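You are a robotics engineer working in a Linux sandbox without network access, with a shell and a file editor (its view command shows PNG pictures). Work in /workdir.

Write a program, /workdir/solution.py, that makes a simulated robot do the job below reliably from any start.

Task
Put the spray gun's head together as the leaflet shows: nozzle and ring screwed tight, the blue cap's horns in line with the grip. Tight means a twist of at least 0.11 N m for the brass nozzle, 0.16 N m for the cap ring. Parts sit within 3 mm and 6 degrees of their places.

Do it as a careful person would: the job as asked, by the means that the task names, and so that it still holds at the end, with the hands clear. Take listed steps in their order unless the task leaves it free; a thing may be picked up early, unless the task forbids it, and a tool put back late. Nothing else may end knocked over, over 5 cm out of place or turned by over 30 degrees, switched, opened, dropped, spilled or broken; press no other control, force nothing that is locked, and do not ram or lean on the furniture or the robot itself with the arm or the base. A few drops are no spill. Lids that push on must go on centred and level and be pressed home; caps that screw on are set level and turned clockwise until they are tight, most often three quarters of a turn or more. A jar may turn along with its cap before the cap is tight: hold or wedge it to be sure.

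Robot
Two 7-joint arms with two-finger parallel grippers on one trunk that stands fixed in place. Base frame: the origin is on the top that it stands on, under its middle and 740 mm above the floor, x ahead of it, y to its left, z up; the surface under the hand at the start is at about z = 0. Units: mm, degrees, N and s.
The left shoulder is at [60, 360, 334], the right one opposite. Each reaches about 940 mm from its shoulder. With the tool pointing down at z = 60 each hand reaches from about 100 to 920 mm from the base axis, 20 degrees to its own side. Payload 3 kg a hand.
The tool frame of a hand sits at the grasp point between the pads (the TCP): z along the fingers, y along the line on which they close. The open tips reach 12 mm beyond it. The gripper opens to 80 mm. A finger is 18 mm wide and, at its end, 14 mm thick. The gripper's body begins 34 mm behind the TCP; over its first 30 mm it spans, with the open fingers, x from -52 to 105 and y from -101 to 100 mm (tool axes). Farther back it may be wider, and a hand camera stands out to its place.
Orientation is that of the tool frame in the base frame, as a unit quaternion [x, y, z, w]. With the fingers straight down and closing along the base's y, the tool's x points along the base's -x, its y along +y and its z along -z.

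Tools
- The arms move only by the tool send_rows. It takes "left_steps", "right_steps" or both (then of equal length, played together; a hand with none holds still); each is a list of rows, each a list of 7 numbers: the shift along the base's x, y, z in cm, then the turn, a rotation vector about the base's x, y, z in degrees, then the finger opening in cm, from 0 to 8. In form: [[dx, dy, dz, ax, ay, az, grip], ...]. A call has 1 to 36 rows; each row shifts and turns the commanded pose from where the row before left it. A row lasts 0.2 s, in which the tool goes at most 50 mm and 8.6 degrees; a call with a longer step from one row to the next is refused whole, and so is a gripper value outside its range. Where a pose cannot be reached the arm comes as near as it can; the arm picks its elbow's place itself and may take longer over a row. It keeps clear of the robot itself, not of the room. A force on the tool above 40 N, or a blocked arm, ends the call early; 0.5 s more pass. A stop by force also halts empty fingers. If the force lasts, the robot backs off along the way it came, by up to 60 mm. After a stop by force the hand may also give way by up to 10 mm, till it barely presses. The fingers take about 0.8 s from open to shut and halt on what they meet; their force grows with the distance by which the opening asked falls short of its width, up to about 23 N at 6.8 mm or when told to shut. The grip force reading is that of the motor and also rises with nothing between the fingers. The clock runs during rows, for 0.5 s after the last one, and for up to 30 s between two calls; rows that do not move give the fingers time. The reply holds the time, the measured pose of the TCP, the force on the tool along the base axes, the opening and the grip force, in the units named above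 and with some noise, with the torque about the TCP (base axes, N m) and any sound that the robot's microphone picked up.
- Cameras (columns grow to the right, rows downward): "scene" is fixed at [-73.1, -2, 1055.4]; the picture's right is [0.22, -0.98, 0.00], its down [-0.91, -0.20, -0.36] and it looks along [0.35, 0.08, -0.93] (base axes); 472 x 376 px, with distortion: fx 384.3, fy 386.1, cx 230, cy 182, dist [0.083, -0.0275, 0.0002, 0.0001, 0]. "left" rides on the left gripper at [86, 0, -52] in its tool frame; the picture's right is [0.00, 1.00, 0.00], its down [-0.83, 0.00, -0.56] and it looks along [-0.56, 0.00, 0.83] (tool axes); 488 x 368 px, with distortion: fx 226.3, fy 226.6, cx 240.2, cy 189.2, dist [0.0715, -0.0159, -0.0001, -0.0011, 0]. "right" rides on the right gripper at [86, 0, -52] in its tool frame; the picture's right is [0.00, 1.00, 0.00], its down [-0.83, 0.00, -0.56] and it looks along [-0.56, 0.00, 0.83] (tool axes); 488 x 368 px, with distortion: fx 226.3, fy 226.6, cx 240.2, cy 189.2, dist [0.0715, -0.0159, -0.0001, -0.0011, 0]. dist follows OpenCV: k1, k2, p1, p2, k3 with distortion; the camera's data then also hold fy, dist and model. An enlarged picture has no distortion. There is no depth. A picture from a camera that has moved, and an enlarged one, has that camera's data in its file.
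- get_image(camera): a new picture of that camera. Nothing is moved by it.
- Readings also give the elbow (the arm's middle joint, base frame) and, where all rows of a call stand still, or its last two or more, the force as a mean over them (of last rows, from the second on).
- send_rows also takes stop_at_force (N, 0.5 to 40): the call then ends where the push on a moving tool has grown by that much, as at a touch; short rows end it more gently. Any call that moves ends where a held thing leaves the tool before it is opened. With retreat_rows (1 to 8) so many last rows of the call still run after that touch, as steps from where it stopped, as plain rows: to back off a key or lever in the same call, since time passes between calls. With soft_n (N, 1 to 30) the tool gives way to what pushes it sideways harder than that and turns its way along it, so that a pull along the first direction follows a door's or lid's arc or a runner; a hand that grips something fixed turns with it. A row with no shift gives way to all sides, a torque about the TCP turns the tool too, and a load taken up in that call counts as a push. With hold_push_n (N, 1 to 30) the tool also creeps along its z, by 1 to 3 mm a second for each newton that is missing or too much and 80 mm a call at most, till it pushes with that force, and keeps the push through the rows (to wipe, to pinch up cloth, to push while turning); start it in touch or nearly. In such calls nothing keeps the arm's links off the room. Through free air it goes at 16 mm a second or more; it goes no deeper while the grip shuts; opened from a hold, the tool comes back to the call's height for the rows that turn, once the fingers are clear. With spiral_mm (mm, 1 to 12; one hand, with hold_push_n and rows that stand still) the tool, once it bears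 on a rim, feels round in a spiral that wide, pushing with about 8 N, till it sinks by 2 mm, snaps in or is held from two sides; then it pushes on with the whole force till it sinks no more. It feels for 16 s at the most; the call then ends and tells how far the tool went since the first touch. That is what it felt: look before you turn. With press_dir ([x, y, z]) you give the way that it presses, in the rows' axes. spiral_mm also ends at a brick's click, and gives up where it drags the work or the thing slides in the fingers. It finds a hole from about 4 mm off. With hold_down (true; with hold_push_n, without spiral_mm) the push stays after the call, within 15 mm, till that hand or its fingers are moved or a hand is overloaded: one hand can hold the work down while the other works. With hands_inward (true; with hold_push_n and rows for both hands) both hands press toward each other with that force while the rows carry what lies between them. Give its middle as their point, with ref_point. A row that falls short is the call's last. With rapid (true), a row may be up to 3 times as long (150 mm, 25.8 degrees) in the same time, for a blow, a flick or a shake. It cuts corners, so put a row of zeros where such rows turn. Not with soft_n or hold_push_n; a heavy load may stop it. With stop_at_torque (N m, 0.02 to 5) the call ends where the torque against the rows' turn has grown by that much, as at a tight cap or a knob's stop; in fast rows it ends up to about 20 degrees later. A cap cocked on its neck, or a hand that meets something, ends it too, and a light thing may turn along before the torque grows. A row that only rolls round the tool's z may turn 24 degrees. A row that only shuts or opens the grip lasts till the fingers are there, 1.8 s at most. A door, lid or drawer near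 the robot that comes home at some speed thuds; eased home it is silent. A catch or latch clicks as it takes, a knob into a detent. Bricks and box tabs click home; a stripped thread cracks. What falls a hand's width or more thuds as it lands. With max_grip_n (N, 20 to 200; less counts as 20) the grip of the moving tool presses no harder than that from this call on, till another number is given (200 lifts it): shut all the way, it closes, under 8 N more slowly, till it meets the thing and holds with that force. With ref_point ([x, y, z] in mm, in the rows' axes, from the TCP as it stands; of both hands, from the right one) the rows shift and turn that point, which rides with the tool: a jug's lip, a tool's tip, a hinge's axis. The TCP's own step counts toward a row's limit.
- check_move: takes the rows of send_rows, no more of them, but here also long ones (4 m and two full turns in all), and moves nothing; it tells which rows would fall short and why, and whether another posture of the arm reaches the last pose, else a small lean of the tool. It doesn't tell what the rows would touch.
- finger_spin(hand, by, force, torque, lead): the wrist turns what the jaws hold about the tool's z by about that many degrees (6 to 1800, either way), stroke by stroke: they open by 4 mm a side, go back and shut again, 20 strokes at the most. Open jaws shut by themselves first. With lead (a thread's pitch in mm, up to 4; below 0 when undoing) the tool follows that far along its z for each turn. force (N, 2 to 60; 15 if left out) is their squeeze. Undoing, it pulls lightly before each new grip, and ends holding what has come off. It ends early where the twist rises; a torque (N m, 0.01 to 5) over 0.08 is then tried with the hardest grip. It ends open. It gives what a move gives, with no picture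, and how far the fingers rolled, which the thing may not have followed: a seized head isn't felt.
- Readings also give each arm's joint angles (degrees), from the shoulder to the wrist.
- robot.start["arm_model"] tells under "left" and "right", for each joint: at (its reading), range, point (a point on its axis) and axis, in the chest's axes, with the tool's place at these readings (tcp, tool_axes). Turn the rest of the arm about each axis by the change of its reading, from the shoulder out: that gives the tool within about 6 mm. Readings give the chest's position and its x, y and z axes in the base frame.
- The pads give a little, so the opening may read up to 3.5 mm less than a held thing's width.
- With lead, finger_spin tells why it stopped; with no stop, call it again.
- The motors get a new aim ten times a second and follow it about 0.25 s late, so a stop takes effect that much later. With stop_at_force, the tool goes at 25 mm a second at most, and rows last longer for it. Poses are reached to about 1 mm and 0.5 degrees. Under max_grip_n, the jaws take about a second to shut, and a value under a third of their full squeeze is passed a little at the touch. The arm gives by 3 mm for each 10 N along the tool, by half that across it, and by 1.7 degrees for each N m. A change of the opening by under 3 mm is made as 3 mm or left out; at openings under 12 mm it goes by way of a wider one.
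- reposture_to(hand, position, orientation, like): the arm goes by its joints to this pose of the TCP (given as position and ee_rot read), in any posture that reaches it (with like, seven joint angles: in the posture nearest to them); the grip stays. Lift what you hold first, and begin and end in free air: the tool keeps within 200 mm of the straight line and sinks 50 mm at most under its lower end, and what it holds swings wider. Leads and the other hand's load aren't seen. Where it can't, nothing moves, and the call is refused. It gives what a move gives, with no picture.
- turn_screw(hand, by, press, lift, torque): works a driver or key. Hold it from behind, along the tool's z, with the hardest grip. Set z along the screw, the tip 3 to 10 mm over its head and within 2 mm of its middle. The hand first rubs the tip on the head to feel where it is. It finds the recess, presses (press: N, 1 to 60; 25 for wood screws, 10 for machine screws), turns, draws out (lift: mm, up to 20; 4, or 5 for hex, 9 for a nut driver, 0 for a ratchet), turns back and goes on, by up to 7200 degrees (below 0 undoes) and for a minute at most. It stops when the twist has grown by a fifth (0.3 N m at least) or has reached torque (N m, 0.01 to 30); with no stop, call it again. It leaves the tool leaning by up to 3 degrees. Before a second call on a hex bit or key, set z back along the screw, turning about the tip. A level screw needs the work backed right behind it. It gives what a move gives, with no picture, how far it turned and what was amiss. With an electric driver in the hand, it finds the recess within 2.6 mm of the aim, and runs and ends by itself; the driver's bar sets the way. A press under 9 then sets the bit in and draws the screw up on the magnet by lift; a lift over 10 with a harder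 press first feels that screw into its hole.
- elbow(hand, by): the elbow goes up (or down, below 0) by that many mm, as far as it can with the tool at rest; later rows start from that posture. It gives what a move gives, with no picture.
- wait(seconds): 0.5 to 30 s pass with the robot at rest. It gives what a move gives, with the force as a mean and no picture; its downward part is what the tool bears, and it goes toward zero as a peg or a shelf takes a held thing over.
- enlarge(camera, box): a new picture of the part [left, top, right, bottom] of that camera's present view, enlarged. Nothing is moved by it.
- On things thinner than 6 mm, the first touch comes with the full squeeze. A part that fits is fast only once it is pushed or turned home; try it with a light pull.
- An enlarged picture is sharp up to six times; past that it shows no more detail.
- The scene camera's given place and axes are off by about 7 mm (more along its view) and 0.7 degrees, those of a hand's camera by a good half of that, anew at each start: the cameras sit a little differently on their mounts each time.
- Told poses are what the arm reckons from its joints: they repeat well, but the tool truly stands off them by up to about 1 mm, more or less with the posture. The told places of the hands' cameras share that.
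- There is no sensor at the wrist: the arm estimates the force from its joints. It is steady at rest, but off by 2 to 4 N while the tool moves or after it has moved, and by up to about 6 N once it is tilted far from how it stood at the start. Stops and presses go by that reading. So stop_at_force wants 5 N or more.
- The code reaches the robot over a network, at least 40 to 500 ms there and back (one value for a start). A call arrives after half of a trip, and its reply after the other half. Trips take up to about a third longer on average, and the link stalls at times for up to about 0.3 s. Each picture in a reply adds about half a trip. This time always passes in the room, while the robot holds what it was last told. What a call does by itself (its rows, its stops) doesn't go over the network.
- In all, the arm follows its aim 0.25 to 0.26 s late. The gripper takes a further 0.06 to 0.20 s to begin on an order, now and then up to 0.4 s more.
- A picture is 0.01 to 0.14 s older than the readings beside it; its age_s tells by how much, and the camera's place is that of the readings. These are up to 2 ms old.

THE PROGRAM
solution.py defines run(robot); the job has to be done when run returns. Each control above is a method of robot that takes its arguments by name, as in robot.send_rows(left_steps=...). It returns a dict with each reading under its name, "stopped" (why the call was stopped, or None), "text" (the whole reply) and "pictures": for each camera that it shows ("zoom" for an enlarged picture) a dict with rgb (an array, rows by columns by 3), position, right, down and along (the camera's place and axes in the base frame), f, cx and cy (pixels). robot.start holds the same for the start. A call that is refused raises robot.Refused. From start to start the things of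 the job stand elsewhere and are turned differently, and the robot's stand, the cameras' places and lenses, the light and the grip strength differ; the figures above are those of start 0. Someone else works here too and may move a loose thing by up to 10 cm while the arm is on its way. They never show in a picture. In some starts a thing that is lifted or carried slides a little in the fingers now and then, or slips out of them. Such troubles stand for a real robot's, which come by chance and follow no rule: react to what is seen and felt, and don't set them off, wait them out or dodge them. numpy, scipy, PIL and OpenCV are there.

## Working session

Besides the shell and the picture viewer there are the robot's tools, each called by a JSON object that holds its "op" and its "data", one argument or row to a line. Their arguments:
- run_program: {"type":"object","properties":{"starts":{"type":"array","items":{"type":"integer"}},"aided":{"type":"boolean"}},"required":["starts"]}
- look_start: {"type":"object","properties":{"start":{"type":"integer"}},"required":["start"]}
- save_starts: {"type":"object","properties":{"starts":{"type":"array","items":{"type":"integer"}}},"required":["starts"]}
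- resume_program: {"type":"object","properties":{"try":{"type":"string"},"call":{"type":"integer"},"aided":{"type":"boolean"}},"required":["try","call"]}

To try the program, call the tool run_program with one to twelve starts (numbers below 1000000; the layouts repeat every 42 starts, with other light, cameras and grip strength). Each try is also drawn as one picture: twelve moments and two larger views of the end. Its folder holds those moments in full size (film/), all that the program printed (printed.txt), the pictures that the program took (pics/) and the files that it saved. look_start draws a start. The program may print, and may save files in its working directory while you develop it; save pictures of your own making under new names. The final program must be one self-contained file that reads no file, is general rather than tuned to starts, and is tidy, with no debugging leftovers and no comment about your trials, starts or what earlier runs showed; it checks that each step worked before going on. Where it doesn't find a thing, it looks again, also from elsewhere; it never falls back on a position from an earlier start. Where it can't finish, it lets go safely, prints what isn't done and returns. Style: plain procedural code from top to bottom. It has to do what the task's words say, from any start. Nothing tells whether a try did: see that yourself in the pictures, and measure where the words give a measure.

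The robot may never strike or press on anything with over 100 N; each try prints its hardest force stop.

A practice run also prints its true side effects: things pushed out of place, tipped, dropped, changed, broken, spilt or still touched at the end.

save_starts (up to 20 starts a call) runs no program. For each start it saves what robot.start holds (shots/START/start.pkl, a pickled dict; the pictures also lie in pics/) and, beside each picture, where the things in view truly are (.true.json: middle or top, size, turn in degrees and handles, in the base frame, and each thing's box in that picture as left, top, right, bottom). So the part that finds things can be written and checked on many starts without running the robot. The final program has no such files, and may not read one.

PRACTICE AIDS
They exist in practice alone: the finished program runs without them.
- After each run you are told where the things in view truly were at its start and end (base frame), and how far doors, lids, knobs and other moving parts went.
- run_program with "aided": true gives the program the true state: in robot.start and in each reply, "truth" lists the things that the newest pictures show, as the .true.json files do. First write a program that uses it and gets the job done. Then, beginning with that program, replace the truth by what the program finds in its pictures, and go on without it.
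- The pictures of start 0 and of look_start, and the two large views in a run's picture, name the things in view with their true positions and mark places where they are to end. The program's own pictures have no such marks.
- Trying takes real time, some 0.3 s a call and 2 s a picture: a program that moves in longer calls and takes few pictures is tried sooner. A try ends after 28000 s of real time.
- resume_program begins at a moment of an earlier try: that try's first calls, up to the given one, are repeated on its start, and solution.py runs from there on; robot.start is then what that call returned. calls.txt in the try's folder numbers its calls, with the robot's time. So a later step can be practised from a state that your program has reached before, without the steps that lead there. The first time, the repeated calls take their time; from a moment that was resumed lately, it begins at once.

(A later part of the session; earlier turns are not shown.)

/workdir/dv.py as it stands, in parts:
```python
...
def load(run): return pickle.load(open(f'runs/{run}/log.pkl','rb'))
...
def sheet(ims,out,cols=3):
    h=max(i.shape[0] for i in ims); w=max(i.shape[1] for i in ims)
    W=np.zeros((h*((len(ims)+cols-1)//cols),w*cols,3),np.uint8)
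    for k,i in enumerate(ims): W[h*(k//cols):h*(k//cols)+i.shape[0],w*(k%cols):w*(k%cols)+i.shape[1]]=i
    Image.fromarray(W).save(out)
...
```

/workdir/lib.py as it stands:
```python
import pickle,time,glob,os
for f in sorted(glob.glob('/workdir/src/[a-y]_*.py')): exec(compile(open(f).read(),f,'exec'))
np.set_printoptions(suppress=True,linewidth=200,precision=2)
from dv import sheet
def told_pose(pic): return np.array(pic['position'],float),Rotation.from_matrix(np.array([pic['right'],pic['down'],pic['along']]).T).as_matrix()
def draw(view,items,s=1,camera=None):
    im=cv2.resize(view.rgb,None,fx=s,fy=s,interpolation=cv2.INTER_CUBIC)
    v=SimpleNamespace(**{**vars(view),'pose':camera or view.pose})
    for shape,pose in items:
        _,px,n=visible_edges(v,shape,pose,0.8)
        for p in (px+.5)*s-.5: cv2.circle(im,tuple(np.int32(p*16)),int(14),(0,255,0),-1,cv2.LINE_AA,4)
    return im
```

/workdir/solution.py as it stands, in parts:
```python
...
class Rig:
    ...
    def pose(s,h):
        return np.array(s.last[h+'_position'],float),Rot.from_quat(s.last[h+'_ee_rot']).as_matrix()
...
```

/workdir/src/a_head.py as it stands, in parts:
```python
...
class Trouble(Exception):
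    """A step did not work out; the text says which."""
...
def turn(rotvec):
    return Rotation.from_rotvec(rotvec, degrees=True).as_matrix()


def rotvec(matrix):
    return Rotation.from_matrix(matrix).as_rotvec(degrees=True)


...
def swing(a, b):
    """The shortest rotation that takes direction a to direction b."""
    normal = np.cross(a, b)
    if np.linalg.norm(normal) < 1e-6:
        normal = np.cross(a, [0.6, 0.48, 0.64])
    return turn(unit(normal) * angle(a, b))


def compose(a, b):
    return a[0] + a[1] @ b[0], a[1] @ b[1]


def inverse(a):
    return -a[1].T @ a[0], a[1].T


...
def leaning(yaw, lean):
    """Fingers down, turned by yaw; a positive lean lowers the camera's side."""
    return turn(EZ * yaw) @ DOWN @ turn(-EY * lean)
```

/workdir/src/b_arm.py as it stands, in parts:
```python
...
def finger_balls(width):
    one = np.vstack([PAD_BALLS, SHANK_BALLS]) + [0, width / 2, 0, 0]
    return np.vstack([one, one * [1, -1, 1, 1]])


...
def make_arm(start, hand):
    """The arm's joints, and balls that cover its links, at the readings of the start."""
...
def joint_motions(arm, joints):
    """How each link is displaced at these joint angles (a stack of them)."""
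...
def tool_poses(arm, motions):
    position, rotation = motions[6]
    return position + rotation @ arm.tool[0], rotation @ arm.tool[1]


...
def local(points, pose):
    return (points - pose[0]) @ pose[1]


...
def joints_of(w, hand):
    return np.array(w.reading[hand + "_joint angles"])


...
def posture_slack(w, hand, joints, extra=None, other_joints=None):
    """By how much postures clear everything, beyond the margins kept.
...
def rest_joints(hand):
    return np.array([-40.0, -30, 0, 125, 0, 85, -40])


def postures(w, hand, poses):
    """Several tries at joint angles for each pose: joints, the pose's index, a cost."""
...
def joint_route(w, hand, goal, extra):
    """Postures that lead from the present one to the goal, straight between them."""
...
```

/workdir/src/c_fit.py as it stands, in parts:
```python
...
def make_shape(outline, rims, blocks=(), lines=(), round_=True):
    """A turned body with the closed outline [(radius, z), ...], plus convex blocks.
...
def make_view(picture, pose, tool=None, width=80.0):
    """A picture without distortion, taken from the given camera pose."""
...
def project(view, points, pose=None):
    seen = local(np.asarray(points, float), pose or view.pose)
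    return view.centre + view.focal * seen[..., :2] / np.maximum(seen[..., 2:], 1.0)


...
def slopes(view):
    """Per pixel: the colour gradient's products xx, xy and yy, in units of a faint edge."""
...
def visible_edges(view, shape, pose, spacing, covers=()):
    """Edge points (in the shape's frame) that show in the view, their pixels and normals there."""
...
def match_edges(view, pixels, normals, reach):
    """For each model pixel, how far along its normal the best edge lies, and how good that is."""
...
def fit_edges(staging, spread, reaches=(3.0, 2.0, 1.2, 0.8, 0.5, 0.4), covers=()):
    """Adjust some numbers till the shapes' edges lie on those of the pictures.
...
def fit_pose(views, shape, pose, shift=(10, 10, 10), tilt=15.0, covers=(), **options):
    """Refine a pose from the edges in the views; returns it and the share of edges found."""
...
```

View /workdir/pics/m3.png

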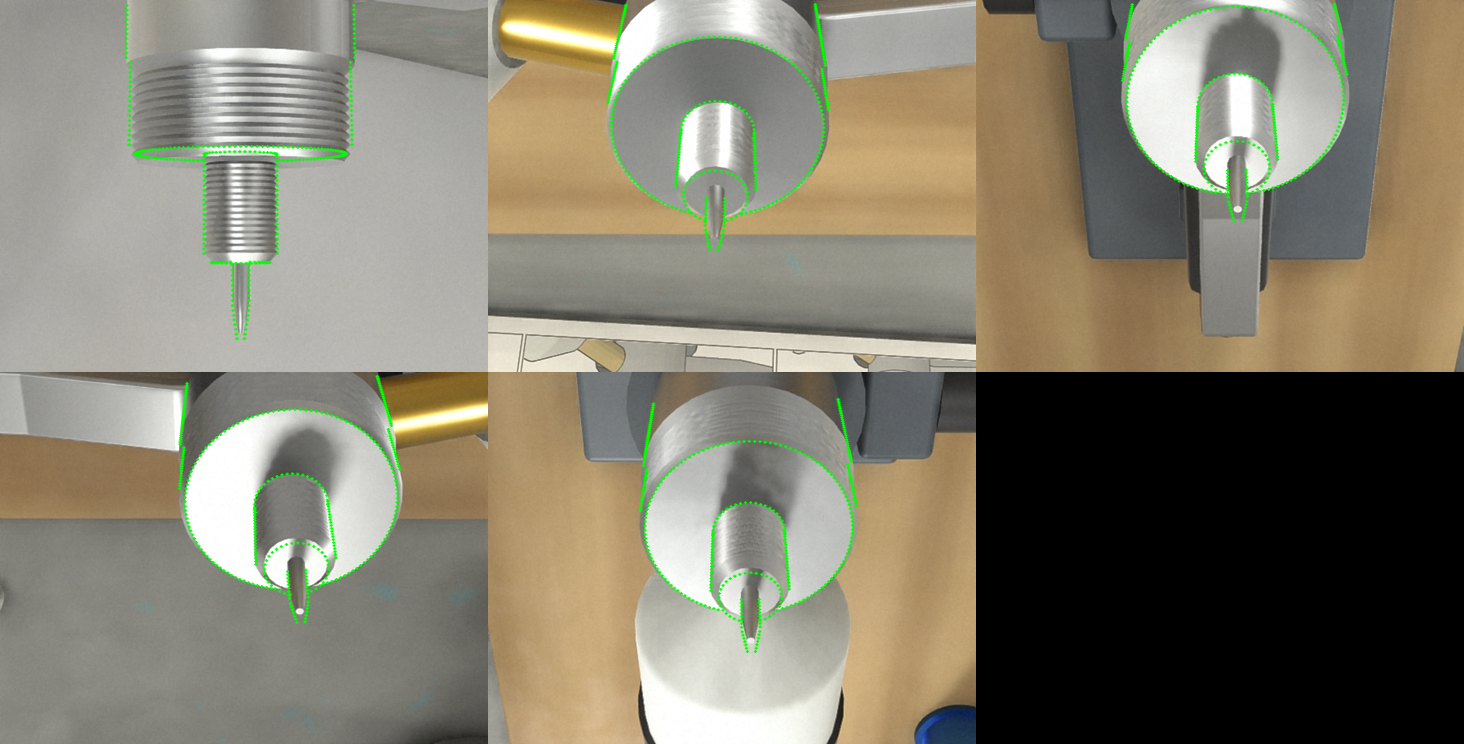

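```bash
cd /workdir/src; cat > d_move.py <<'E'

# ---------------------------------------------------------------- moving and taking pictures

def act(w, control, **arguments):
    w.reading = getattr(w.robot, control)(**arguments)
    return w.reading


def tool_pose(w, hand):
    return np.array(w.reading[hand + "_position"], float), Rotation.from_quat(w.reading[hand + "_ee_rot"]).as_matrix()


def width_of(w, hand):
    return w.reading[hand + "_width"]


def send(w, hand, steps, **options):
    """Play (shift, turn) steps with the present grip order."""
    rows = [[*map(float, np.divide(shift, 10)), *map(float, spin), float(w.grip[hand]) / 10] for shift, spin in steps]
    return act(w, "send_rows", **{hand + "_steps": rows}, **options)


def slide(w, hand, shift, spin=(0, 0, 0), step=25.0, rest=0, **options):
    """Shift and turn the tool along a straight line; tells whether it got through."""
    count = int(max(np.linalg.norm(shift) / step, np.linalg.norm(spin) / 7)) + 1
    steps = [(np.divide(shift, count), np.divide(spin, count))] * count + [(np.zeros(3), np.zeros(3))] * rest
    for first in range(0, len(steps), 36):
        if send(w, hand, steps[first:first + 36], **options)["stopped"]:
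            return False
    return True


def slide_to(w, hand, pose, **options):
    """Go straight to the pose; tells whether the tool arrived."""
    position, rotation = tool_pose(w, hand)
    through = slide(w, hand, pose[0] - position, rotvec(pose[1] @ rotation.T), **options)
    position, rotation = tool_pose(w, hand)
    return through and np.linalg.norm(pose[0] - position) < 2.5 and np.linalg.norm(rotvec(pose[1] @ rotation.T)) < 2


def set_grip(w, hand, width, **options):
    w.grip[hand] = float(np.clip(width, 0, 80))
    send(w, hand, [(np.zeros(3), np.zeros(3))], **options)
    return width_of(w, hand)


def riding_balls(w, hand):
    """The fingers, and a ball round whatever they hold."""
    balls = finger_balls(width_of(w, hand))
    return np.vstack([balls, [[0, 0, 6, 26]]]) if w.grip[hand] == 0 else balls


def travel(w, hand, goal):
    """Take the arm to a posture by a free route; tells whether it arrived."""
    arm = w.arms[hand]
    route = joint_route(w, hand, goal, riding_balls(w, hand))
    for posture in route or ():
        start = joints_of(w, hand)
        pieces = int(np.max(np.abs(posture - start) / [50, 50, 50, 50, 70, 70, 170])) + 1
        for joints in np.linspace(start, posture, pieces + 1)[1:]:
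            position, rotation = tool_poses(arm, joint_motions(arm, joints[None]))
            try:
                act(w, "reposture_to", hand=hand, position=position[0].tolist(),
                    orientation=Rotation.from_matrix(rotation[0]).as_quat().tolist(), like=joints.tolist())
            except w.robot.Refused:
                return False
            if w.reading["stopped"]:
                return False
    return route is not None


def park(w, hand):
    if np.abs(joints_of(w, hand) - rest_joints(hand)).max() > 8 and not travel(w, hand, rest_joints(hand)):
        raise Trouble(f"the {hand} arm finds no way out of the work")


def go_to_any(w, hand, poses, costs=0.0):
    """Travel to the handiest of the poses; returns its index, or None."""
    joints, owners, cost = postures(w, hand, poses)
    if len(joints):
        cost = cost + np.broadcast_to(costs, len(poses))[owners] + travel_cost(joints, joints_of(w, hand))
        free = np.flatnonzero(posture_slack(w, hand, joints, riding_balls(w, hand)) > 0)
        for k in free[np.argsort(cost[free])][:4]:
            if travel(w, hand, joints[k]):
                return owners[k]
    return None


def travel_cost(a, b):
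    return np.linalg.norm((a - b) * [1, 1, 1, 1, 0.6, 0.6, 0.3], axis=-1) / 60


def told_pose(picture):
    axes = np.array([picture["right"], picture["down"], picture["along"]], float).T
    return np.array(picture["position"], float), Rotation.from_matrix(axes).as_matrix()


def view_of(w, camera, picture):
    told = told_pose(picture)
    if camera not in HANDS:
        return make_view(picture, told)
    tool = compose(told, inverse(w.told_mount[camera]))
    return make_view(picture, compose(tool, w.mount[camera]), tool, width_of(w, camera))


def wide_view(w, camera):
    return view_of(w, camera, w.robot.get_image(camera=camera)["pictures"][camera])


def enlarged(w, camera, middle, half_height):
    """An enlarged view round a pixel of the camera's whole picture."""
    size = np.array(w.lens[camera]["rgb"].shape[1::-1], float)
    half = size / size[1] * np.clip(half_height, size[1] / 13, size[1] / 2)
    middle = np.clip(middle, half, size - half)
    box = np.r_[middle - half, middle + half].round().astype(int).tolist()
    return view_of(w, camera, w.robot.enlarge(camera=camera, box=box)["pictures"]["zoom"])


def camera_pose(w, camera):
    return compose(tool_pose(w, camera), w.mount[camera]) if camera in HANDS else told_pose(w.lens[camera])


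def close_view(w, camera, points, margin):
    """An enlarged view that holds the points, with a margin in mm round them."""
    lens, seen = w.lens[camera], local(np.atleast_2d(points), camera_pose(w, camera))
    depth = np.maximum(seen[:, 2:], 30)
    flat = seen[:, :2] / depth
    flat *= 1 + lens.get("dist", [0])[0] * np.sum(flat ** 2, 1, keepdims=True)
    pixels, border = [lens["cx"], lens["cy"]] + lens["f"] * flat, lens["f"] * margin / depth
    low, high = (pixels - border).min(0), (pixels + border).max(0)
    return enlarged(w, camera, (low + high) / 2, np.max((high - low) * [0.76, 1]) / 2)


def viewing_pose(w, hand, point, distance, yaw, lean, offside=0.0):
    """The tool pose that has the point at this distance, offside degrees toward the fingers from the camera's axis."""
    rotation, (eye, axes) = leaning(yaw, lean), w.mount[hand]
    return point - rotation @ (eye + distance * axes @ turn(-EX * offside) @ EZ), rotation


def make_world(robot):
    start = robot.start
    w = SimpleNamespace(robot=robot, reading=start, arms={h: make_arm(start, h) for h in HANDS},
                        grip={h: 80.0 for h in HANDS}, lens=dict(start["pictures"]), told_mount={}, mount={},
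                        board=None, gun=None, leaflet=None, stack_top=29.0, stack_radius=6.0)
    act(w, "wait", seconds=1)
    for hand in HANDS:
        w.lens[hand] = robot.get_image(camera=hand)["pictures"][hand]
        w.mount[hand] = w.told_mount[hand] = compose(inverse(tool_pose(w, hand)), told_pose(w.lens[hand]))
    return w

E
cd ..; cat > devhead.py <<'E'

import pickle as _pk, time as _tm, traceback as _tb
np.set_printoptions(suppress=True,linewidth=220,precision=1)
class Spy:
    """logs calls and pictures"""
    def __init__(s,robot,verbose=True):
        s._r=robot; s.start=robot.start; s.Refused=robot.Refused; s.log=[]; s.n=0; s.last=robot.start; s.tag=''; s.verbose=verbose; s.w=None; s.t0=_tm.time(); s.truth=None
    def __getattr__(s,name):
        f=getattr(s._r,name)
        def call(**kw):
            try: r=f(**kw)
            except s.Refused as e:
                print(f'  [{s.n}] REFUSED',name,str(e)[:300]); raise
            s.n+=1
            if r.get('truth'): s.truth={t['name']:t for t in r['truth']}
            if r.get('pictures'):
                for c,p in r['pictures'].items():
                    w=s.w
                    s.log.append(dict(n=s.n,tag=s.tag,camera=kw.get('camera'),pic=p,state={k:v for k,v in s.last.items() if k not in('pictures','text','truth')},truth=r.get('truth'),
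                        mount=w and dict(w.mount),told_mount=w and dict(w.told_mount),gun=w and w.gun,board=w and w.board,leaflet=w and w.leaflet))
            elif 't' in r:
                s.last=r
                h=kw.get('hand') or ('left' if 'left_steps' in kw else 'right' if 'right_steps' in kw else getattr(s,'h','right')); s.h=h
                ex=[l for l in r['text'].split('\n') if not l.startswith(('t:','left_','right_','chest','left joints','right joints'))]
                if s.verbose or ex or r['stopped']:
                    o={k:v for k,v in kw.items() if k not in('left_steps','right_steps','hand','position','orientation','like')}
                    dq=f" dq{np.abs(np.array(r[h+'_joint angles'])-kw['like']).max():.0f}" if 'like' in kw else ''
                    print(f"  [{s.n}] {r['t']} {name[:6]} {h[0]} {o or ''} p{r[h+'_position']} F{r[h+'_contact_force']} T{r[h+'_wrist_torque']} w{r[h+'_width']}/{r[h+'_finger_force']} q{np.round(r[h+'_joint angles']).astype(int).tolist()}{dq}",r['stopped'] or '',ex or '')
            return r
        return call
    def save(s):
        _pk.dump(dict(start=s.start,log=s.log),open('log.pkl','wb')); print('calls',s.n,'pics',len(s.log),'real',round(_tm.time()-s.t0),'cpu',round(_tm.process_time()))
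    def tr(s,*names):
        for n,t in (s.truth or {}).items():
            if any(k in n for k in names): print('     TRUTH',n,t['centre'],'yaw',t['yaw'],'tilt',t['tilt'],t['foot_top_z'])
def run(robot):
    spy=Spy(robot,VERBOSE)
    try: job(spy)
    except Exception: _tb.print_exc(file=__import__('sys').stdout)
    finally: spy.save()
E
cat > mk.sh <<'E'
#!/bin/bash
# usage: mk.sh experiment.py  -> dev solution
cd /workdir; cat src/[a-y]_*.py > solution.py; echo "VERBOSE=True" >> solution.py; cat $1 >> solution.py; cat devhead.py >> solution.py; python3 -m py_compile solution.py
E
chmod +x mk.sh
cat > e1.py <<'E'
def job(robot):
    w=make_world(robot); robot.w=w
    print(w.mount)
    w.board=(np.array([280,100,4.5]),np.eye(3)); w.gun=(np.array([260,95,149.]),np.eye(3)); w.leaflet=(np.array([441,10,0.]),turn(EZ*-4)@turn(EY*27))
    park(w,'left')
    h='right'
    for nm,P,pp in (('mast',[0,-20,400],None),):
        r=robot.check_move(right_steps=[[*((np.array([20,-60,400])-tool_pose(w,h)[0])/10).tolist(),0,0,0,8]]); print('CHECK',r['text'])
    H=w.gun[0]+[0,0,10]
    def look(tag,P,d,yaw,lean,off,margin):
        robot.tag=tag
        k=go_to_any(w,h,[viewing_pose(w,h,np.array(P,float),d,yaw+dy,lean,off) for dy in (0,15,-15,30,-30)],np.array([0,3,3,6,6]))
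        if k is None: print('no way',tag,yaw,lean); return
        act(w,'wait',seconds=.5)
        close_view(w,h,np.array(P,float),margin)
    for d,yaw,lean,off in ((130,0,0,0),(130,90,0,0),(130,180,0,0),(240,180,0,0),(160,135,35,0),(150,135,-34,0),(110,90,0,15),(150,-135,40,-10)):
        look('head',H,d,yaw,lean,off,30)
    for name,P,m in (('cap',[349,-98,27],27),('nozzle',[257,-148,18],20)):
        for d,yaw,lean,off in ((130,0,0,0),(150,90,20,0),(130,180,0,0),(230,-90,-34,0),(150,45,10,10)):
            look(name,P,d,yaw,lean,off,m)
    for d,yaw,lean,off in ((170,90,0,0),(250,120,-34,0),(190,160,10,0)):
        look('ring',[121,-20,11],d,yaw,lean,off,31)
    look('mast',[0,0,80],300,120,45,0,110)
    look('mast',[0,0,400],330,110,55,0,400)
    look('base',[60,360,100],450,130,40,0,160)
    look('base',[60,360,100],450,90,20,0,160)
    for d,yaw,lean,off in ((250,90,0,0),(260,135,0,0)):
        look('seal',[126,202,5],d,yaw,lean,off,18)
    for d,yaw,lean,off in ((200,90,0,0),(160,45,0,0),(160,135,0,0)):
        look('baffle',[347,354,14],d,yaw,lean,off,22)
E
./mk.sh e1.py
```

```text
(no output)
```

{"op": "run_program", "data": {
  "starts": [0],
  "aided": true
}}

```text
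start 0: the program ran to its end; ended at 2 s after 1 calls; force stops 0; side effects: none; picture: runs/008_start0/film.png
truly, at the start (base frame, mm): nozzle seal middle [126.0, 202.0, 5.0], turned 111.0 degrees; air baffle middle [347.0, 354.0, 14.0], turned -132.0 degrees; air cap middle [349.0, -98.0, 27.0], turned -94.0 degrees; brass nozzle middle [257.0, -148.0, 18.0], turned -125.0 degrees; cap ring middle [121.0, -20.0, 11.0], turned 41.0 degrees; spray gun leaflet middle [537.0, 7.0, 133.0], turned -94.0 degrees
truly, at the end (base frame, mm): nozzle seal middle [126.0, 202.0, 5.0], turned 111.0 degrees; air baffle middle [347.0, 354.0, 14.0], turned -132.0 degrees; air cap middle [349.0, -98.0, 27.0], turned -94.0 degrees; brass nozzle middle [257.0, -148.0, 18.0], turned -125.0 degrees; cap ring middle [121.0, -20.0, 11.0], turned 41.0 degrees; spray gun leaflet middle [537.0, 7.0, 133.0], turned -94.0 degrees
Traceback (most recent call last):
  File "solution.py", line 802, in run
    try: job(spy)
         ~~~^^^^^
  File "solution.py", line 736, in job
    w=make_world(robot); robot.w=w
  File "solution.py", line 728, in make_world
    act(w, "wait", seconds=1)
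    ~~~^^^^^^^^^^^^^^^^^^^^^^
  File "solution.py", line 588, in act
    w.reading = getattr(w.robot, control)(**arguments)
                ~~~~~~~~~~~~~~~~~~~~~~~~~^^^^^^^^^^^^^
  File "solution.py", line 792, in call
    print(f"  [{s.n}] {r['t']} {name[:6]} {h[0]} {o or ''} p{r[h+'_position']} F{r[h+'_contact_force']} T{r[h+'_wrist_torque']} w{r[h+'_width']}/{r[h+'_finger_force']} q{np.round(r[h+'_joint angles']).astype(int).tolist()}{dq}",r['stopped'] or '',ex or '')
                                           ~^^^
TypeError: 'function' object is not subscriptable
calls 1 pics 0 real 1 cpu 1
```

```bash
cd /workdir; cat $(ls -d runs/* | tail -1)/printed.txt | grep -v ' wait ' | cut -c1-260 | head -70
```

```text
Traceback (most recent call last):
  File "solution.py", line 802, in run
    try: job(spy)
         ~~~^^^^^
  File "solution.py", line 736, in job
    w=make_world(robot); robot.w=w
  File "solution.py", line 728, in make_world
    act(w, "wait", seconds=1)
    ~~~^^^^^^^^^^^^^^^^^^^^^^
  File "solution.py", line 588, in act
    w.reading = getattr(w.robot, control)(**arguments)
                ~~~~~~~~~~~~~~~~~~~~~~~~~^^^^^^^^^^^^^
  File "solution.py", line 792, in call
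    print(f"  [{s.n}] {r['t']} {name[:6]} {h[0]} {o or ''} p{r[h+'_position']} F{r[h+'_contact_force']} T{r[h+'_wrist_torque']} w{r[h+'_width']}/{r[h+'_finger_force']} q{np.round(r[h+'_joint angles']).astype(int).tolist()}{dq}",r['stopped'] or '',ex or '')
                                           ~^^^
TypeError: 'function' object is not subscriptable
calls 1 pics 0 real 1 cpu 1
```

```bash
cd /workdir; sed -i 's/s._r=robot; /s._r=robot; s.h="right"; /' devhead.py; ./mk.sh e1.py
```

```text
(no output)
```

{"op": "run_program", "data": {
  "starts": [0],
  "aided": true
}}

```text
start 0: the program ran to its end; ended at 139 s after 93 calls; force stops 0; side effects: none; picture: runs/009_start0/film.png
truly, at the start (base frame, mm): nozzle seal middle [126.0, 202.0, 5.0], turned 111.0 degrees; air baffle middle [347.0, 354.0, 14.0], turned -132.0 degrees; air cap middle [349.0, -98.0, 27.0], turned -94.0 degrees; brass nozzle middle [257.0, -148.0, 18.0], turned -125.0 degrees; cap ring middle [121.0, -20.0, 11.0], turned 41.0 degrees; spray gun leaflet middle [537.0, 7.0, 133.0], turned -94.0 degrees
truly, at the end (base frame, mm): nozzle seal middle [126.0, 202.0, 5.0], turned 111.0 degrees; air baffle middle [347.0, 354.0, 14.0], turned -132.0 degrees; air cap middle [349.0, -98.0, 27.0], turned -94.0 degrees; cap ring middle [121.0, -20.0, 11.0], turned 41.0 degrees; spray gun middle [260.0, 113.0, 93.0], turned -90.0 degrees; spray gun work board middle [280.0, 100.0, 5.0], turned -90.0 degrees; spray gun leaflet middle [537.0, 7.0, 133.0], turned -94.0 degrees
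-117]  
  [70] 107.7 repost r  p[203.5, 97.8, 319.2] F[0.2, 1.5, 1.4] T[0.01, 0.02, -0.05] w80.2/0.0 q[90, -16, -21, 141, 17, 44, -62] dq2  
  [71] 109.8 repost r  p[129.8, 103.1, 343.3] F[1.4, 0.7, 0.0] T[-0.04, 0.1, -0.08] w80.2/0.0 q[126, -32, -46, 146, -22, 41, -8] dq3  
  [72] 111.0 wait r {'seconds': 0.5} p[130.0, 103.1, 343.4] F[1.5, 0.8, 0.2] T[-0.05, 0.1, -0.07] w80.2/0.1 q[126, -32, -46, 146, -22, 41, -8]  
  [74] 113.2 repost r  p[230.3, 75.2, 437.5] F[-0.5, 2.5, -0.2] T[-0.18, -0.02, -0.16] w80.2/0.0 q[92, -25, -20, 130, -10, 62, -9] dq3  
  [75] 114.9 repost r  p[256.8, 41.4, 500.5] F[0.2, 1.0, 0.8] T[-0.13, 0.04, -0.08] w80.2/0.1 q[62, -20, 2, 115, 0, 85, -8] dq2  
  [76] 116.5 repost r  p[247.6, 121.1, 298.4] F[-0.7, 1.1, 2.0] T[-0.11, 0.07, -0.05] w80.2/0.1 q[48, -1, 24, 124, -12, 62, -7] dq4  
  [77] 118.1 repost r  p[140.9, 150.3, 159.3] F[0.6, 0.3, 1.0] T[-0.1, 0.12, 0.03] w80.2/0.0 q[27, 18, 53, 133, -23, 39, -7] dq1  
  [78] 119.2 wait r {'seconds': 0.5} p[141.2, 150.3, 159.5] F[0.7, 0.3, 0.8] T[-0.09, 0.11, 0.01] w80.2/0.0 q[27, 18, 53, 133, -23, 38, -7]  
  [80] 121.2 repost r  p[168.2, 160.9, 168.4] F[-1.5, -0.4, -1.0] T[0.1, -0.32, -0.15] w80.2/0.2 q[38, 15, 40, 130, -15, 40, -46] dq1  
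  [81] 122.3 wait r {'seconds': 0.5} p[168.3, 160.8, 168.3] F[-1.7, -0.3, -0.8] T[0.1, -0.32, -0.15] w80.2/0.0 q[38, 15, 40, 130, -15, 40, -46]  
  [83] 125.3 repost r  p[389.5, 208.3, 596.9] F[-0.1, 0.2, -1.4] T[0.12, -0.06, 0.01] w80.2/0.0 q[31, -2, 32, 96, -24, 50, -42] dq0  
  [84] 127.7 repost r  p[399.9, 300.1, 372.4] F[0.3, 1.4, -0.6] T[0.11, 0.07, -0.1] w80.2/0.1 q[34, 29, 40, 84, -34, 57, -23] dq1  
  [85] 130.2 repost r  p[347.4, 327.8, 127.5] F[-0.3, 0.8, 0.6] T[0.01, 0.08, 0.11] w80.2/0.1 q[39, 59, 44, 73, -41, 64, -4] dq2  
  [86] 131.3 wait r {'seconds': 0.5} p[347.7, 327.8, 127.6] F[-0.1, 0.7, 0.7] T[0.01, 0.1, 0.1] w80.2/0.0 q[39, 59, 44, 73, -41, 64, -4]  
  [88] 133.4 repost r  p[345.2, 350.6, 94.5] F[-0.5, 1.4, 0.8] T[-0.08, 0.01, -0.04] w80.2/0.0 q[46, 64, 37, 64, -37, 64, 38] dq0  
  [89] 134.6 wait r {'seconds': 0.5} p[345.2, 350.6, 94.6] F[-0.4, 1.4, 1.0] T[-0.06, 0.03, -0.04] w80.2/0.0 q[46, 64, 37, 64, -37, 64, 38]  
  [91] 137.9 repost r  p[349.9, 352.4, 94.8] F[-1.4, 0.7, -0.1] T[-0.15, -0.05, -0.04] w80.2/0.1 q[53, 61, 25, 63, -24, 61, -57] dq0  
  [92] 139.1 wait r {'seconds': 0.5} p[349.9, 352.2, 94.7] F[-1.2, 0.5, -0.4] T[-0.13, -0.03, -0.04] w80.2/0.0 q[53, 61, 25, 63, -24, 61, -57]  
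calls 93 pics 26 real 117 cpu 10
```

```bash
cd /workdir; cat $(ls -d runs/* | tail -1)/printed.txt | grep -v ' wait ' | sed 's/ F\[.*\] w/ w/' | cut -c1-220 | head -70
```

```text
{'left': (array([ 86.5,   0.8, -51.4]), array([[ 0. , -0.8, -0.6],
       [ 1. ,  0. ,  0. ],
       [ 0. , -0.6,  0.8]])), 'right': (array([ 86.9,   0.8, -52. ]), array([[ 0. , -0.8, -0.6],
       [ 1. ,  0. ,  0. ],
       [ 0. , -0.6,  0.8]]))}
  [4] 4.3 repost l  p[359.0, 611.7, 490.4] w80.2/0.1 q[-40, -30, 0, 125, 0, 85, -40] dq0  
CHECK every row is in reach
  [6] 6.6 repost r  p[273.5, 94.4, 213.9] w80.2/0.0 q[61, 2, 4, 135, 0, 43, 65] dq6  
  [9] 10.9 repost r  p[261.2, 108.6, 214.2] w80.2/0.1 q[58, 3, 9, 134, -1, 44, -23] dq6  
  [12] 15.3 repost r  p[246.2, 95.8, 214.7] w80.2/0.0 q[55, 0, 13, 137, 0, 42, -112] dq13  
  [15] 17.8 repost r  p[308.2, 95.6, 305.8] w80.2/0.0 q[52, -3, 10, 126, 0, 57, -119] dq7  
  [18] 21.2 repost r  p[295.0, 61.2, 222.5] w80.2/0.0 q[47, -1, 5, 140, 50, 49, -119] dq5  
no way head 135 -34
  [21] 25.7 repost r  p[260.7, 98.6, 178.7] w80.2/0.0 q[57, 6, 9, 137, -2, 38, -22] dq6  
  [24] 31.3 repost r  p[283.8, 120.5, 240.4] w80.2/0.0 q[54, 27, 8, 94, 8, 97, -164] dq4  
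  [27] 36.0 repost r  p[356.4, 27.6, 133.4] w80.2/0.1 q[45, 17, 7, 125, 3, 57, -60] dq1  
  [28] 39.2 repost r  p[363.0, -98.7, 82.9] w80.2/0.0 q[41, 8, 0, 156, -1, 16, 41] dq2  
  [31] 43.4 repost r  p[362.6, -107.4, 91.0] w80.2/0.0 q[40, 6, 2, 157, 36, 15, -38] dq4  
  [32] 46.1 repost r  p[349.5, -120.0, 95.7] w80.2/0.0 q[41, 3, 3, 159, 76, 14, -119] dq8  
  [35] 49.3 repost r  p[348.9, -107.7, 90.3] w80.2/0.0 q[42, 5, 2, 159, 38, 14, -128] dq1  
  [36] 51.0 repost r  p[335.3, -96.7, 83.0] w80.2/0.1 q[45, 6, -1, 159, 0, 15, -137] dq0  
  [39] 55.5 repost r  p[346.1, -132.6, 122.2] w80.2/0.0 q[41, -4, -2, 162, 37, 22, -40] dq1  
  [40] 58.6 repost r  p[348.3, -140.4, 165.2] w80.2/0.1 q[35, -14, -1, 166, 75, 29, 56] dq0  
  [43] 63.8 repost r  p[336.5, -122.0, 78.5] w80.2/0.0 q[62, 8, -10, 161, 62, 3, -69] dq3  
no way nozzle 0 0
  [46] 67.7 repost r  p[257.6, -170.2, 86.1] w80.2/0.1 q[88, -6, -36, 171, 102, 9, -139] dq5  
no way nozzle 180 0
  [49] 71.2 repost r  p[273.9, -116.2, 139.2] w80.2/0.1 q[49, -15, -5, 171, 92, 28, -83] dq2  
  [50] 73.4 repost r  p[289.0, -122.4, 178.3] w80.2/0.1 q[14, -24, 22, 171, 80, 47, -25] dq0  
  [51] 75.6 repost r  p[277.1, -185.0, 156.3] w80.2/0.0 q[-20, -31, 48, 171, 68, 64, 32] dq3  
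  [54] 79.6 repost r  p[308.7, -97.0, 149.3] w80.2/0.0 q[22, -12, 23, 166, 103, 30, -44] dq0  
  [55] 82.3 repost r  p[238.2, -167.1, 69.6] w80.2/0.1 q[65, 7, -2, 160, 138, -4, -121] dq0  
no way ring 90 0
no way ring 120 -34
no way ring 160 10
  [58] 93.1 repost r  p[254.7, -52.3, 147.3] w80.2/0.0 q[54, -10, 0, 165, 94, 30, -130] dq2  
  [59] 95.0 repost r  p[170.3, -98.2, 210.3] w80.2/0.1 q[46, -27, -2, 169, 48, 64, -138] dq0  
  [60] 96.2 repost r  p[170.3, -97.6, 160.7] w80.2/0.0 q[48, -16, -2, 168, 54, 57, -147] dq2  
  [63] 99.6 repost r  p[182.5, -152.4, 445.4] w80.2/0.0 q[22, -53, -3, 154, 45, 106, -117] dq0  
  [66] 102.6 repost r  p[266.2, -20.4, 376.7] w80.2/0.1 q[40, -26, -2, 146, 52, 77, -117] dq0  
  [67] 104.2 repost r  p[275.4, 105.0, 238.0] w80.2/0.1 q[55, 0, 2, 137, 58, 47, -117] dq3  
  [70] 107.7 repost r  p[203.5, 97.8, 319.2] w80.2/0.0 q[90, -16, -21, 141, 17, 44, -62] dq2  
  [71] 109.8 repost r  p[129.8, 103.1, 343.3] w80.2/0.0 q[126, -32, -46, 146, -22, 41, -8] dq3  
  [74] 113.2 repost r  p[230.3, 75.2, 437.5] w80.2/0.0 q[92, -25, -20, 130, -10, 62, -9] dq3  
  [75] 114.9 repost r  p[256.8, 41.4, 500.5] w80.2/0.1 q[62, -20, 2, 115, 0, 85, -8] dq2  
  [76] 116.5 repost r  p[247.6, 121.1, 298.4] w80.2/0.1 q[48, -1, 24, 124, -12, 62, -7] dq4  
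  [77] 118.1 repost r  p[140.9, 150.3, 159.3] w80.2/0.0 q[27, 18, 53, 133, -23, 39, -7] dq1  
  [80] 121.2 repost r  p[168.2, 160.9, 168.4] w80.2/0.2 q[38, 15, 40, 130, -15, 40, -46] dq1  
  [83] 125.3 repost r  p[389.5, 208.3, 596.9] w80.2/0.0 q[31, -2, 32, 96, -24, 50, -42] dq0  
  [84] 127.7 repost r  p[399.9, 300.1, 372.4] w80.2/0.1 q[34, 29, 40, 84, -34, 57, -23] dq1  
  [85] 130.2 repost r  p[347.4, 327.8, 127.5] w80.2/0.1 q[39, 59, 44, 73, -41, 64, -4] dq2  
  [88] 133.4 repost r  p[345.2, 350.6, 94.5] w80.2/0.0 q[46, 64, 37, 64, -37, 64, 38] dq0  
  [91] 137.9 repost r  p[349.9, 352.4, 94.8] w80.2/0.1 q[53, 61, 25, 63, -24, 61, -57] dq0  
calls 93 pics 26 real 117 cpu 10
```

```bash
cd /workdir; cat >> lib.py <<'E'
def loadlog(run):
    d=pickle.load(open(glob.glob(f'/workdir/runs/{run}*')[0]+'/log.pkl','rb')); return d['start'],d['log']
def logview(l,mount=None):
    told=told_pose(l['pic']); h=l['camera']
    if h not in HANDS or l['told_mount'] is None: return make_view(l['pic'],told)
    tool=compose(told,inverse(l['told_mount'][h]))
    return make_view(l['pic'],compose(tool,mount or l['mount'][h]),tool,l['state'][h+'_width'])
E
cat > t2.py <<'E'
from lib import *
s,L=loadlog('009')
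print([(i,l['tag']) for i,l in enumerate(L)])
SHAPES['head']=make_shape([(0, -40), (18.5, -40), (18.5, -15), (17.6, -15), (17.6, -1), (16.8, 0), (5.7, 0), (5.7, 15.5), (4.6, 16.5),
                        (1.25, 16.5), (1.25, 23), (0.5, 27), (0, 27)], (5, 6, 8))
views=[logview(l) for l in L if l['tag']=='head']
x0=np.array([-3,6,1,0,0,0,259.8,95.3,149.6,0,0])
def staging(n):
    x=x0+n
    return [(v,compose(v.pose,(x[:3],turn(x[3:6]))),SHAPES['head'],(x[6:9],np.diag([1+x[9]/100,1+x[9]/100,1+x[10]/100]))) for v in views]
t=time.time();n,sh=fit_edges(staging,[4,4,4,.4,.4,.4,10,10,10,10,10],reaches=(3,3,2,2,1.2,.8,.5,.4,.4)); print(x0+n,sh,time.time()-t)
sheet([draw(v,[(s,p)],1,c) for v,c,s,p in staging(n)],'pics/m3.png',4)
E
python3 t2.py
```

```text
[(0, ''), (1, ''), (2, 'head'), (3, 'head'), (4, 'head'), (5, 'head'), (6, 'head'), (7, 'head'), (8, 'head'), (9, 'cap'), (10, 'cap'), (11, 'cap'), (12, 'cap'), (13, 'cap'), (14, 'nozzle'), (15, 'nozzle'), (16, 'nozzle'), (17, 'mast'), (18, 'mast'), (19, 'base'), (20, 'base'), (21, 'seal'), (22, 'seal'), (23, 'baffle'), (24, 'baffle'), (25, 'baffle')]
[ -2.36   3.85   7.83  -0.38   0.03  -0.16 259.82  95.4  148.68   1.89  -2.68] [0.74 0.8  0.82 0.89 0.71 0.84 0.75] 0.3102405071258545
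```

View /workdir/pics/m3.png

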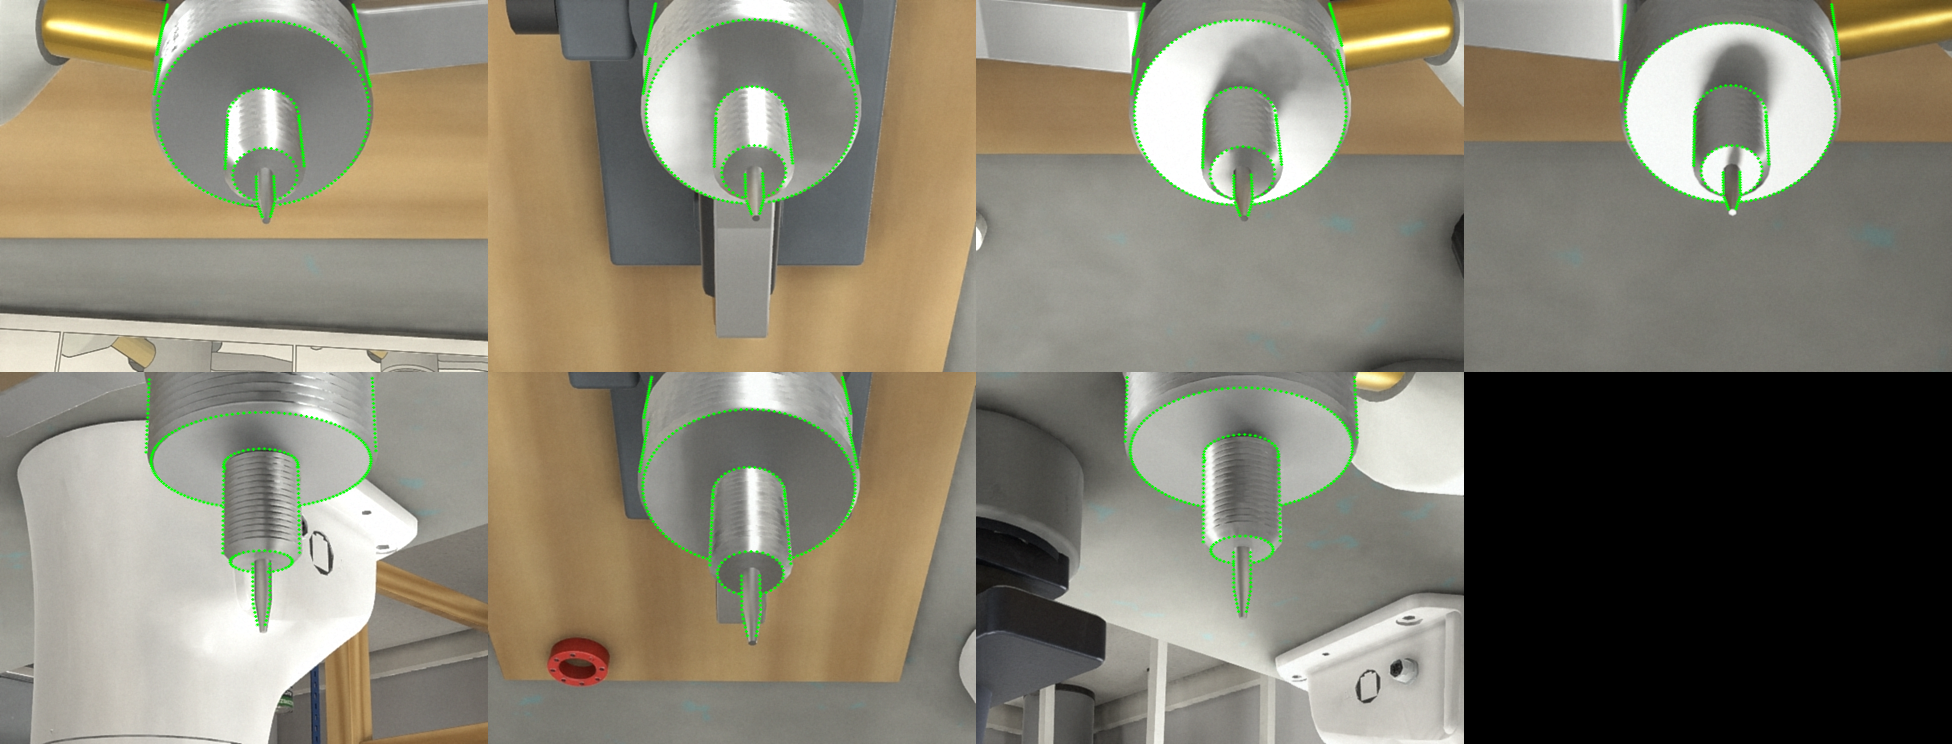

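```bash
cd /workdir; cat >> lib.py <<'E'
def resid(items,reach=0.7):
    """per rim: LSQ (dr,dz); per wall: dr"""
    rows={}
    for view,cam,shape,pose in items:
        slopes(view); v=SimpleNamespace(**{**vars(view),'pose':cam})
        P,px,n=visible_edges(v,shape,pose,0.5); sc=v.focal/np.linalg.norm(pose[0]-cam[0])
        off,q=match_edges(v,px,n,reach*sc)
        r=np.hypot(P[:,0],P[:,1]); er=P*[1,1,0]/r[:,None]
        J=lambda d:np.sum((project(v,pose[0]+(P+0.01*d)@pose[1].T)-px)*n,1)/0.01
        Jr,Jz=J(er),J(EZ)
        for i in range(len(P)):
            k=[j for j,(a,b) in enumerate(shape.rims) if abs(a-r[i])<1e-3 and abs(b-P[i,2])<1e-3]
            if k: key=('rim',*shape.rims[k[0]].round(2).tolist())
            else:
                key=('other',)
                for (r0,z0),(r1,z1) in zip(shape.outline,shape.outline[1:]):
                    if z0<P[i,2]<z1 and abs(r0+(r1-r0)*(P[i,2]-z0)/(z1-z0)-r[i])<1e-2: key=('wall',float(r0),float(z0),float(z1),'lo' if P[i,2]<(z0+z1)/2 else 'hi')
            rows.setdefault(key,[]).append((Jr[i]/sc,Jz[i]/sc,off[i]/sc,q[i]))
    for k,a in sorted(rows.items(),key=str):
        a=np.array(a); A=a[:,:2]*([1,1] if k[0]=='rim' else [1,0]); wq=a[:,3].copy()
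        for _ in range(8):
            x=np.linalg.solve((A.T*wq)@A+0.3*np.eye(2),(A.T*wq)@a[:,2]); wq=a[:,3]/(1+((a[:,2]-A@x)/.12)**2)
        print('  ',k,'dr,dz',x,'n',len(a),'q %.2f'%a[:,3].mean(),'inl %.2f'%wq.mean())
E
cat > t2.py <<'E'
from lib import *
s,L=loadlog('009')
SHAPES['head']=make_shape([(0, -40), (19, -40), (19, -15), (18, -15), (18, -1), (17, 0), (5.8, 0), (5.8, 15), (4.7, 16),
                        (1.2, 16), (1.2, 22.5), (0.5, 27), (0, 27)], (5, 6, 8))
views=[logview(l) for l in L if l['tag']=='head']
x0=np.array([-2.4,3.8,7.8,0,0,0,259.8,95.3,149])
def staging(n):
    x=x0+n
    return [(v,compose(v.pose,(x[:3],turn(x[3:6]))),SHAPES['head'],(x[6:9],np.eye(3))) for v in views]
n,sh=fit_edges(staging,[4,4,4,.4,.4,.4,10,10,10]); x=x0+n; print(x,sh)
resid(staging(n))
mount=compose(L[2]['told_mount']['right'],(x[:3],turn(x[3:6]))); pickle.dump(mount,open('mount0.pkl','wb'))
for v,c,s_,p in staging(n):
    v=SimpleNamespace(**{**vars(v),'pose':c}); print(fit_pose([v],s_,p,tilt=.01)[0][0]-p[0])
ims=[]
for name,c,R in (('cap',[349,-98,9],turn(EZ*-4)),('nozzle',[257,-148,18.5],None),('seal',[126,202,0],np.eye(3)),('baffle',[347,354,9],np.eye(3))):
    vs=[logview(l,mount) for l in L if l['tag']==name]
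    if R is None:
        best=None
        for y in range(0,360,15):
            R=swing(EZ,turn(EZ*y)@EX); p,sh=fit_pose(vs,SHAPES[name],(np.array(c)-12*R[:,2],R),reaches=(3,2,1,.5))
            if best is None or sh>best[1]: best=p,sh
        p=best[0]
    else: p=(np.array(c,float),R)
    p,sh=fit_pose(vs,SHAPES[name],p); print(name,p[0],p[1][:,2],rotvec(p[1]),sh)
    resid([(v,v.pose,SHAPES[name],p) for v in vs],1.0)
    ims+=[draw(v,[(SHAPES[name],p)]) for v in vs[:4]]
sheet(ims,'pics/m3.png',4)
E
python3 t2.py
```

```text
[ -2.35   4.     8.08  -0.33   0.03  -0.14 259.85  95.38 148.8 ] [0.73 0.76 0.79 0.89 0.7  0.83 0.75]
   ('rim', 17.0, 0.0) dr,dz [ 0.02 -0.03] n 1396 q 0.87 inl 0.65
   ('rim', 4.7, 16.0) dr,dz [-0.12 -0.01] n 382 q 0.74 inl 0.52
   ('rim', 5.8, 0.0) dr,dz [0.18 0.44] n 279 q 0.80 inl 0.53
   ('wall', 1.2, 16.0, 22.5, 'hi') dr,dz [0. 0.] n 98 q 0.81 inl 0.39
   ('wall', 1.2, 16.0, 22.5, 'lo') dr,dz [0.02 0.  ] n 98 q 0.86 inl 0.48
   ('wall', 1.2, 22.5, 27.0, 'hi') dr,dz [-0.  0.] n 70 q 0.69 inl 0.30
   ('wall', 1.2, 22.5, 27.0, 'lo') dr,dz [-0.11  0.  ] n 70 q 0.77 inl 0.30
   ('wall', 18.0, -15.0, -1.0, 'hi') dr,dz [0.05 0.  ] n 210 q 0.84 inl 0.58
   ('wall', 18.0, -15.0, -1.0, 'lo') dr,dz [0.01 0.  ] n 185 q 0.78 inl 0.32
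   ('wall', 19.0, -40.0, -15.0, 'hi') dr,dz [-0.03  0.  ] n 258 q 0.83 inl 0.59
   ('wall', 19.0, -40.0, -15.0, 'lo') dr,dz [-0.01  0.  ] n 122 q 0.73 inl 0.49
   ('wall', 5.8, 0.0, 15.0, 'hi') dr,dz [0.19 0.  ] n 224 q 0.84 inl 0.46
   ('wall', 5.8, 0.0, 15.0, 'lo') dr,dz [0.15 0.  ] n 210 q 0.87 inl 0.45
[-0.01 -0.03  0.1 ]
[-0.02 -0.06  0.41]
[ 0.03  0.1  -0.  ]
[-0.02  0.01 -0.07]
[-0.3  -0.05 -0.06]
[ 0.02 -0.17  0.07]
[0.05 0.01 0.01]
cap [348.54 -98.8    8.75] [0.01 0.04 1.  ] [-2.48  0.26 -3.71] 0.5174713006672862
   ('other',) dr,dz [-0.05  0.  ] n 1248 q 0.74 inl 0.23
   ('rim', 10.5, 0.0) dr,dz [0.46 0.28] n 10 q 0.80 inl 0.36
   ('rim', 12.4, 24.0) dr,dz [-0.36  0.22] n 619 q 0.84 inl 0.33
   ('rim', 13.0, 3.0) dr,dz [0.21 0.33] n 343 q 0.78 inl 0.28
   ('rim', 15.5, 0.0) dr,dz [ 0.07 -0.06] n 304 q 0.83 inl 0.25
   ('rim', 15.5, 3.0) dr,dz [ 0.16 -0.39] n 573 q 0.77 inl 0.24
   ('rim', 3.8, 24.0) dr,dz [0.09 0.42] n 175 q 0.93 inl 0.56
   ('wall', 13.0, 3.0, 23.0, 'hi') dr,dz [0.26 0.  ] n 210 q 0.92 inl 0.44
   ('wall', 13.0, 3.0, 23.0, 'lo') dr,dz [0.19 0.  ] n 200 q 0.85 inl 0.29
   ('wall', 15.5, 0.0, 3.0, 'hi') dr,dz [0.15 0.  ] n 32 q 0.59 inl 0.23
   ('wall', 15.5, 0.0, 3.0, 'lo') dr,dz [0.1 0. ] n 24 q 0.63 inl 0.29
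nozzle [ 266.13 -154.29   17.99] [-0.81  0.58  0.01] [-57.84 -68.1    7.28] 0.7494995130460241
   ('rim', 1.7, 24.0) dr,dz [ 0.01 -0.04] n 53 q 0.60 inl 0.37
   ('rim', 6.2, 0.0) dr,dz [-0.2   0.31] n 77 q 0.87 inl 0.58
   ('rim', 9.5, 0.0) dr,dz [0.05 0.08] n 246 q 0.80 inl 0.39
   ('rim', 9.5, 10.6) dr,dz [ 0.06 -0.15] n 203 q 0.65 inl 0.39
   ('wall', 1.9, 21.7, 24.0, 'hi') dr,dz [0.07 0.  ] n 18 q 0.84 inl 0.30
   ('wall', 1.9, 21.7, 24.0, 'lo') dr,dz [0.12 0.  ] n 12 q 0.82 inl 0.30
   ('wall', 9.0, 11.0, 21.7, 'hi') dr,dz [0.18 0.  ] n 78 q 0.89 inl 0.50
   ('wall', 9.0, 11.0, 21.7, 'lo') dr,dz [-0.08  0.  ] n 78 q 0.87 inl 0.51
   ('wall', 9.5, 0.0, 10.6, 'hi') dr,dz [0.11 0.  ] n 66 q 0.89 inl 0.46
   ('wall', 9.5, 0.0, 10.6, 'lo') dr,dz [0.09 0.  ] n 66 q 0.89 inl 0.42
seal [126.15 202.16   0.79] [ 0.02 -0.03  1.  ] [ 1.94  1.27 -0.  ] 0.7335500780385574
   ('rim', 6.4, 0.0) dr,dz [ 0.01 -0.02] n 65 q 0.83 inl 0.40
   ('rim', 6.4, 8.6) dr,dz [-0.2  -0.23] n 160 q 0.98 inl 0.50
   ('rim', 9.0, 0.0) dr,dz [0.33 0.22] n 120 q 0.88 inl 0.45
   ('rim', 9.0, 8.6) dr,dz [ 0.29 -0.03] n 226 q 0.97 inl 0.48
   ('wall', 9.0, 0.0, 8.6, 'hi') dr,dz [0.3 0. ] n 36 q 0.89 inl 0.31
   ('wall', 9.0, 0.0, 8.6, 'lo') dr,dz [0.3 0. ] n 36 q 0.84 inl 0.32
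baffle [346.93 353.84  10.14] [ 0.   -0.08  1.  ] [ 4.57  0.21 -0.  ] 0.5365543269146507
   ('rim', 10.0, 0.0) dr,dz [ 0.36 -0.92] n 180 q 0.78 inl 0.47
   ('rim', 10.0, 8.4) dr,dz [-0.   0.2] n 375 q 0.94 inl 0.32
   ('rim', 15.5, 0.0) dr,dz [0.61 0.66] n 231 q 0.67 inl 0.35
   ('rim', 15.5, 8.6) dr,dz [0.13 0.02] n 582 q 0.83 inl 0.29
   ('wall', 15.5, 0.0, 8.6, 'hi') dr,dz [0.2 0. ] n 54 q 0.65 inl 0.15
   ('wall', 15.5, 0.0, 8.6, 'lo') dr,dz [0.56 0.  ] n 54 q 0.73 inl 0.29
```

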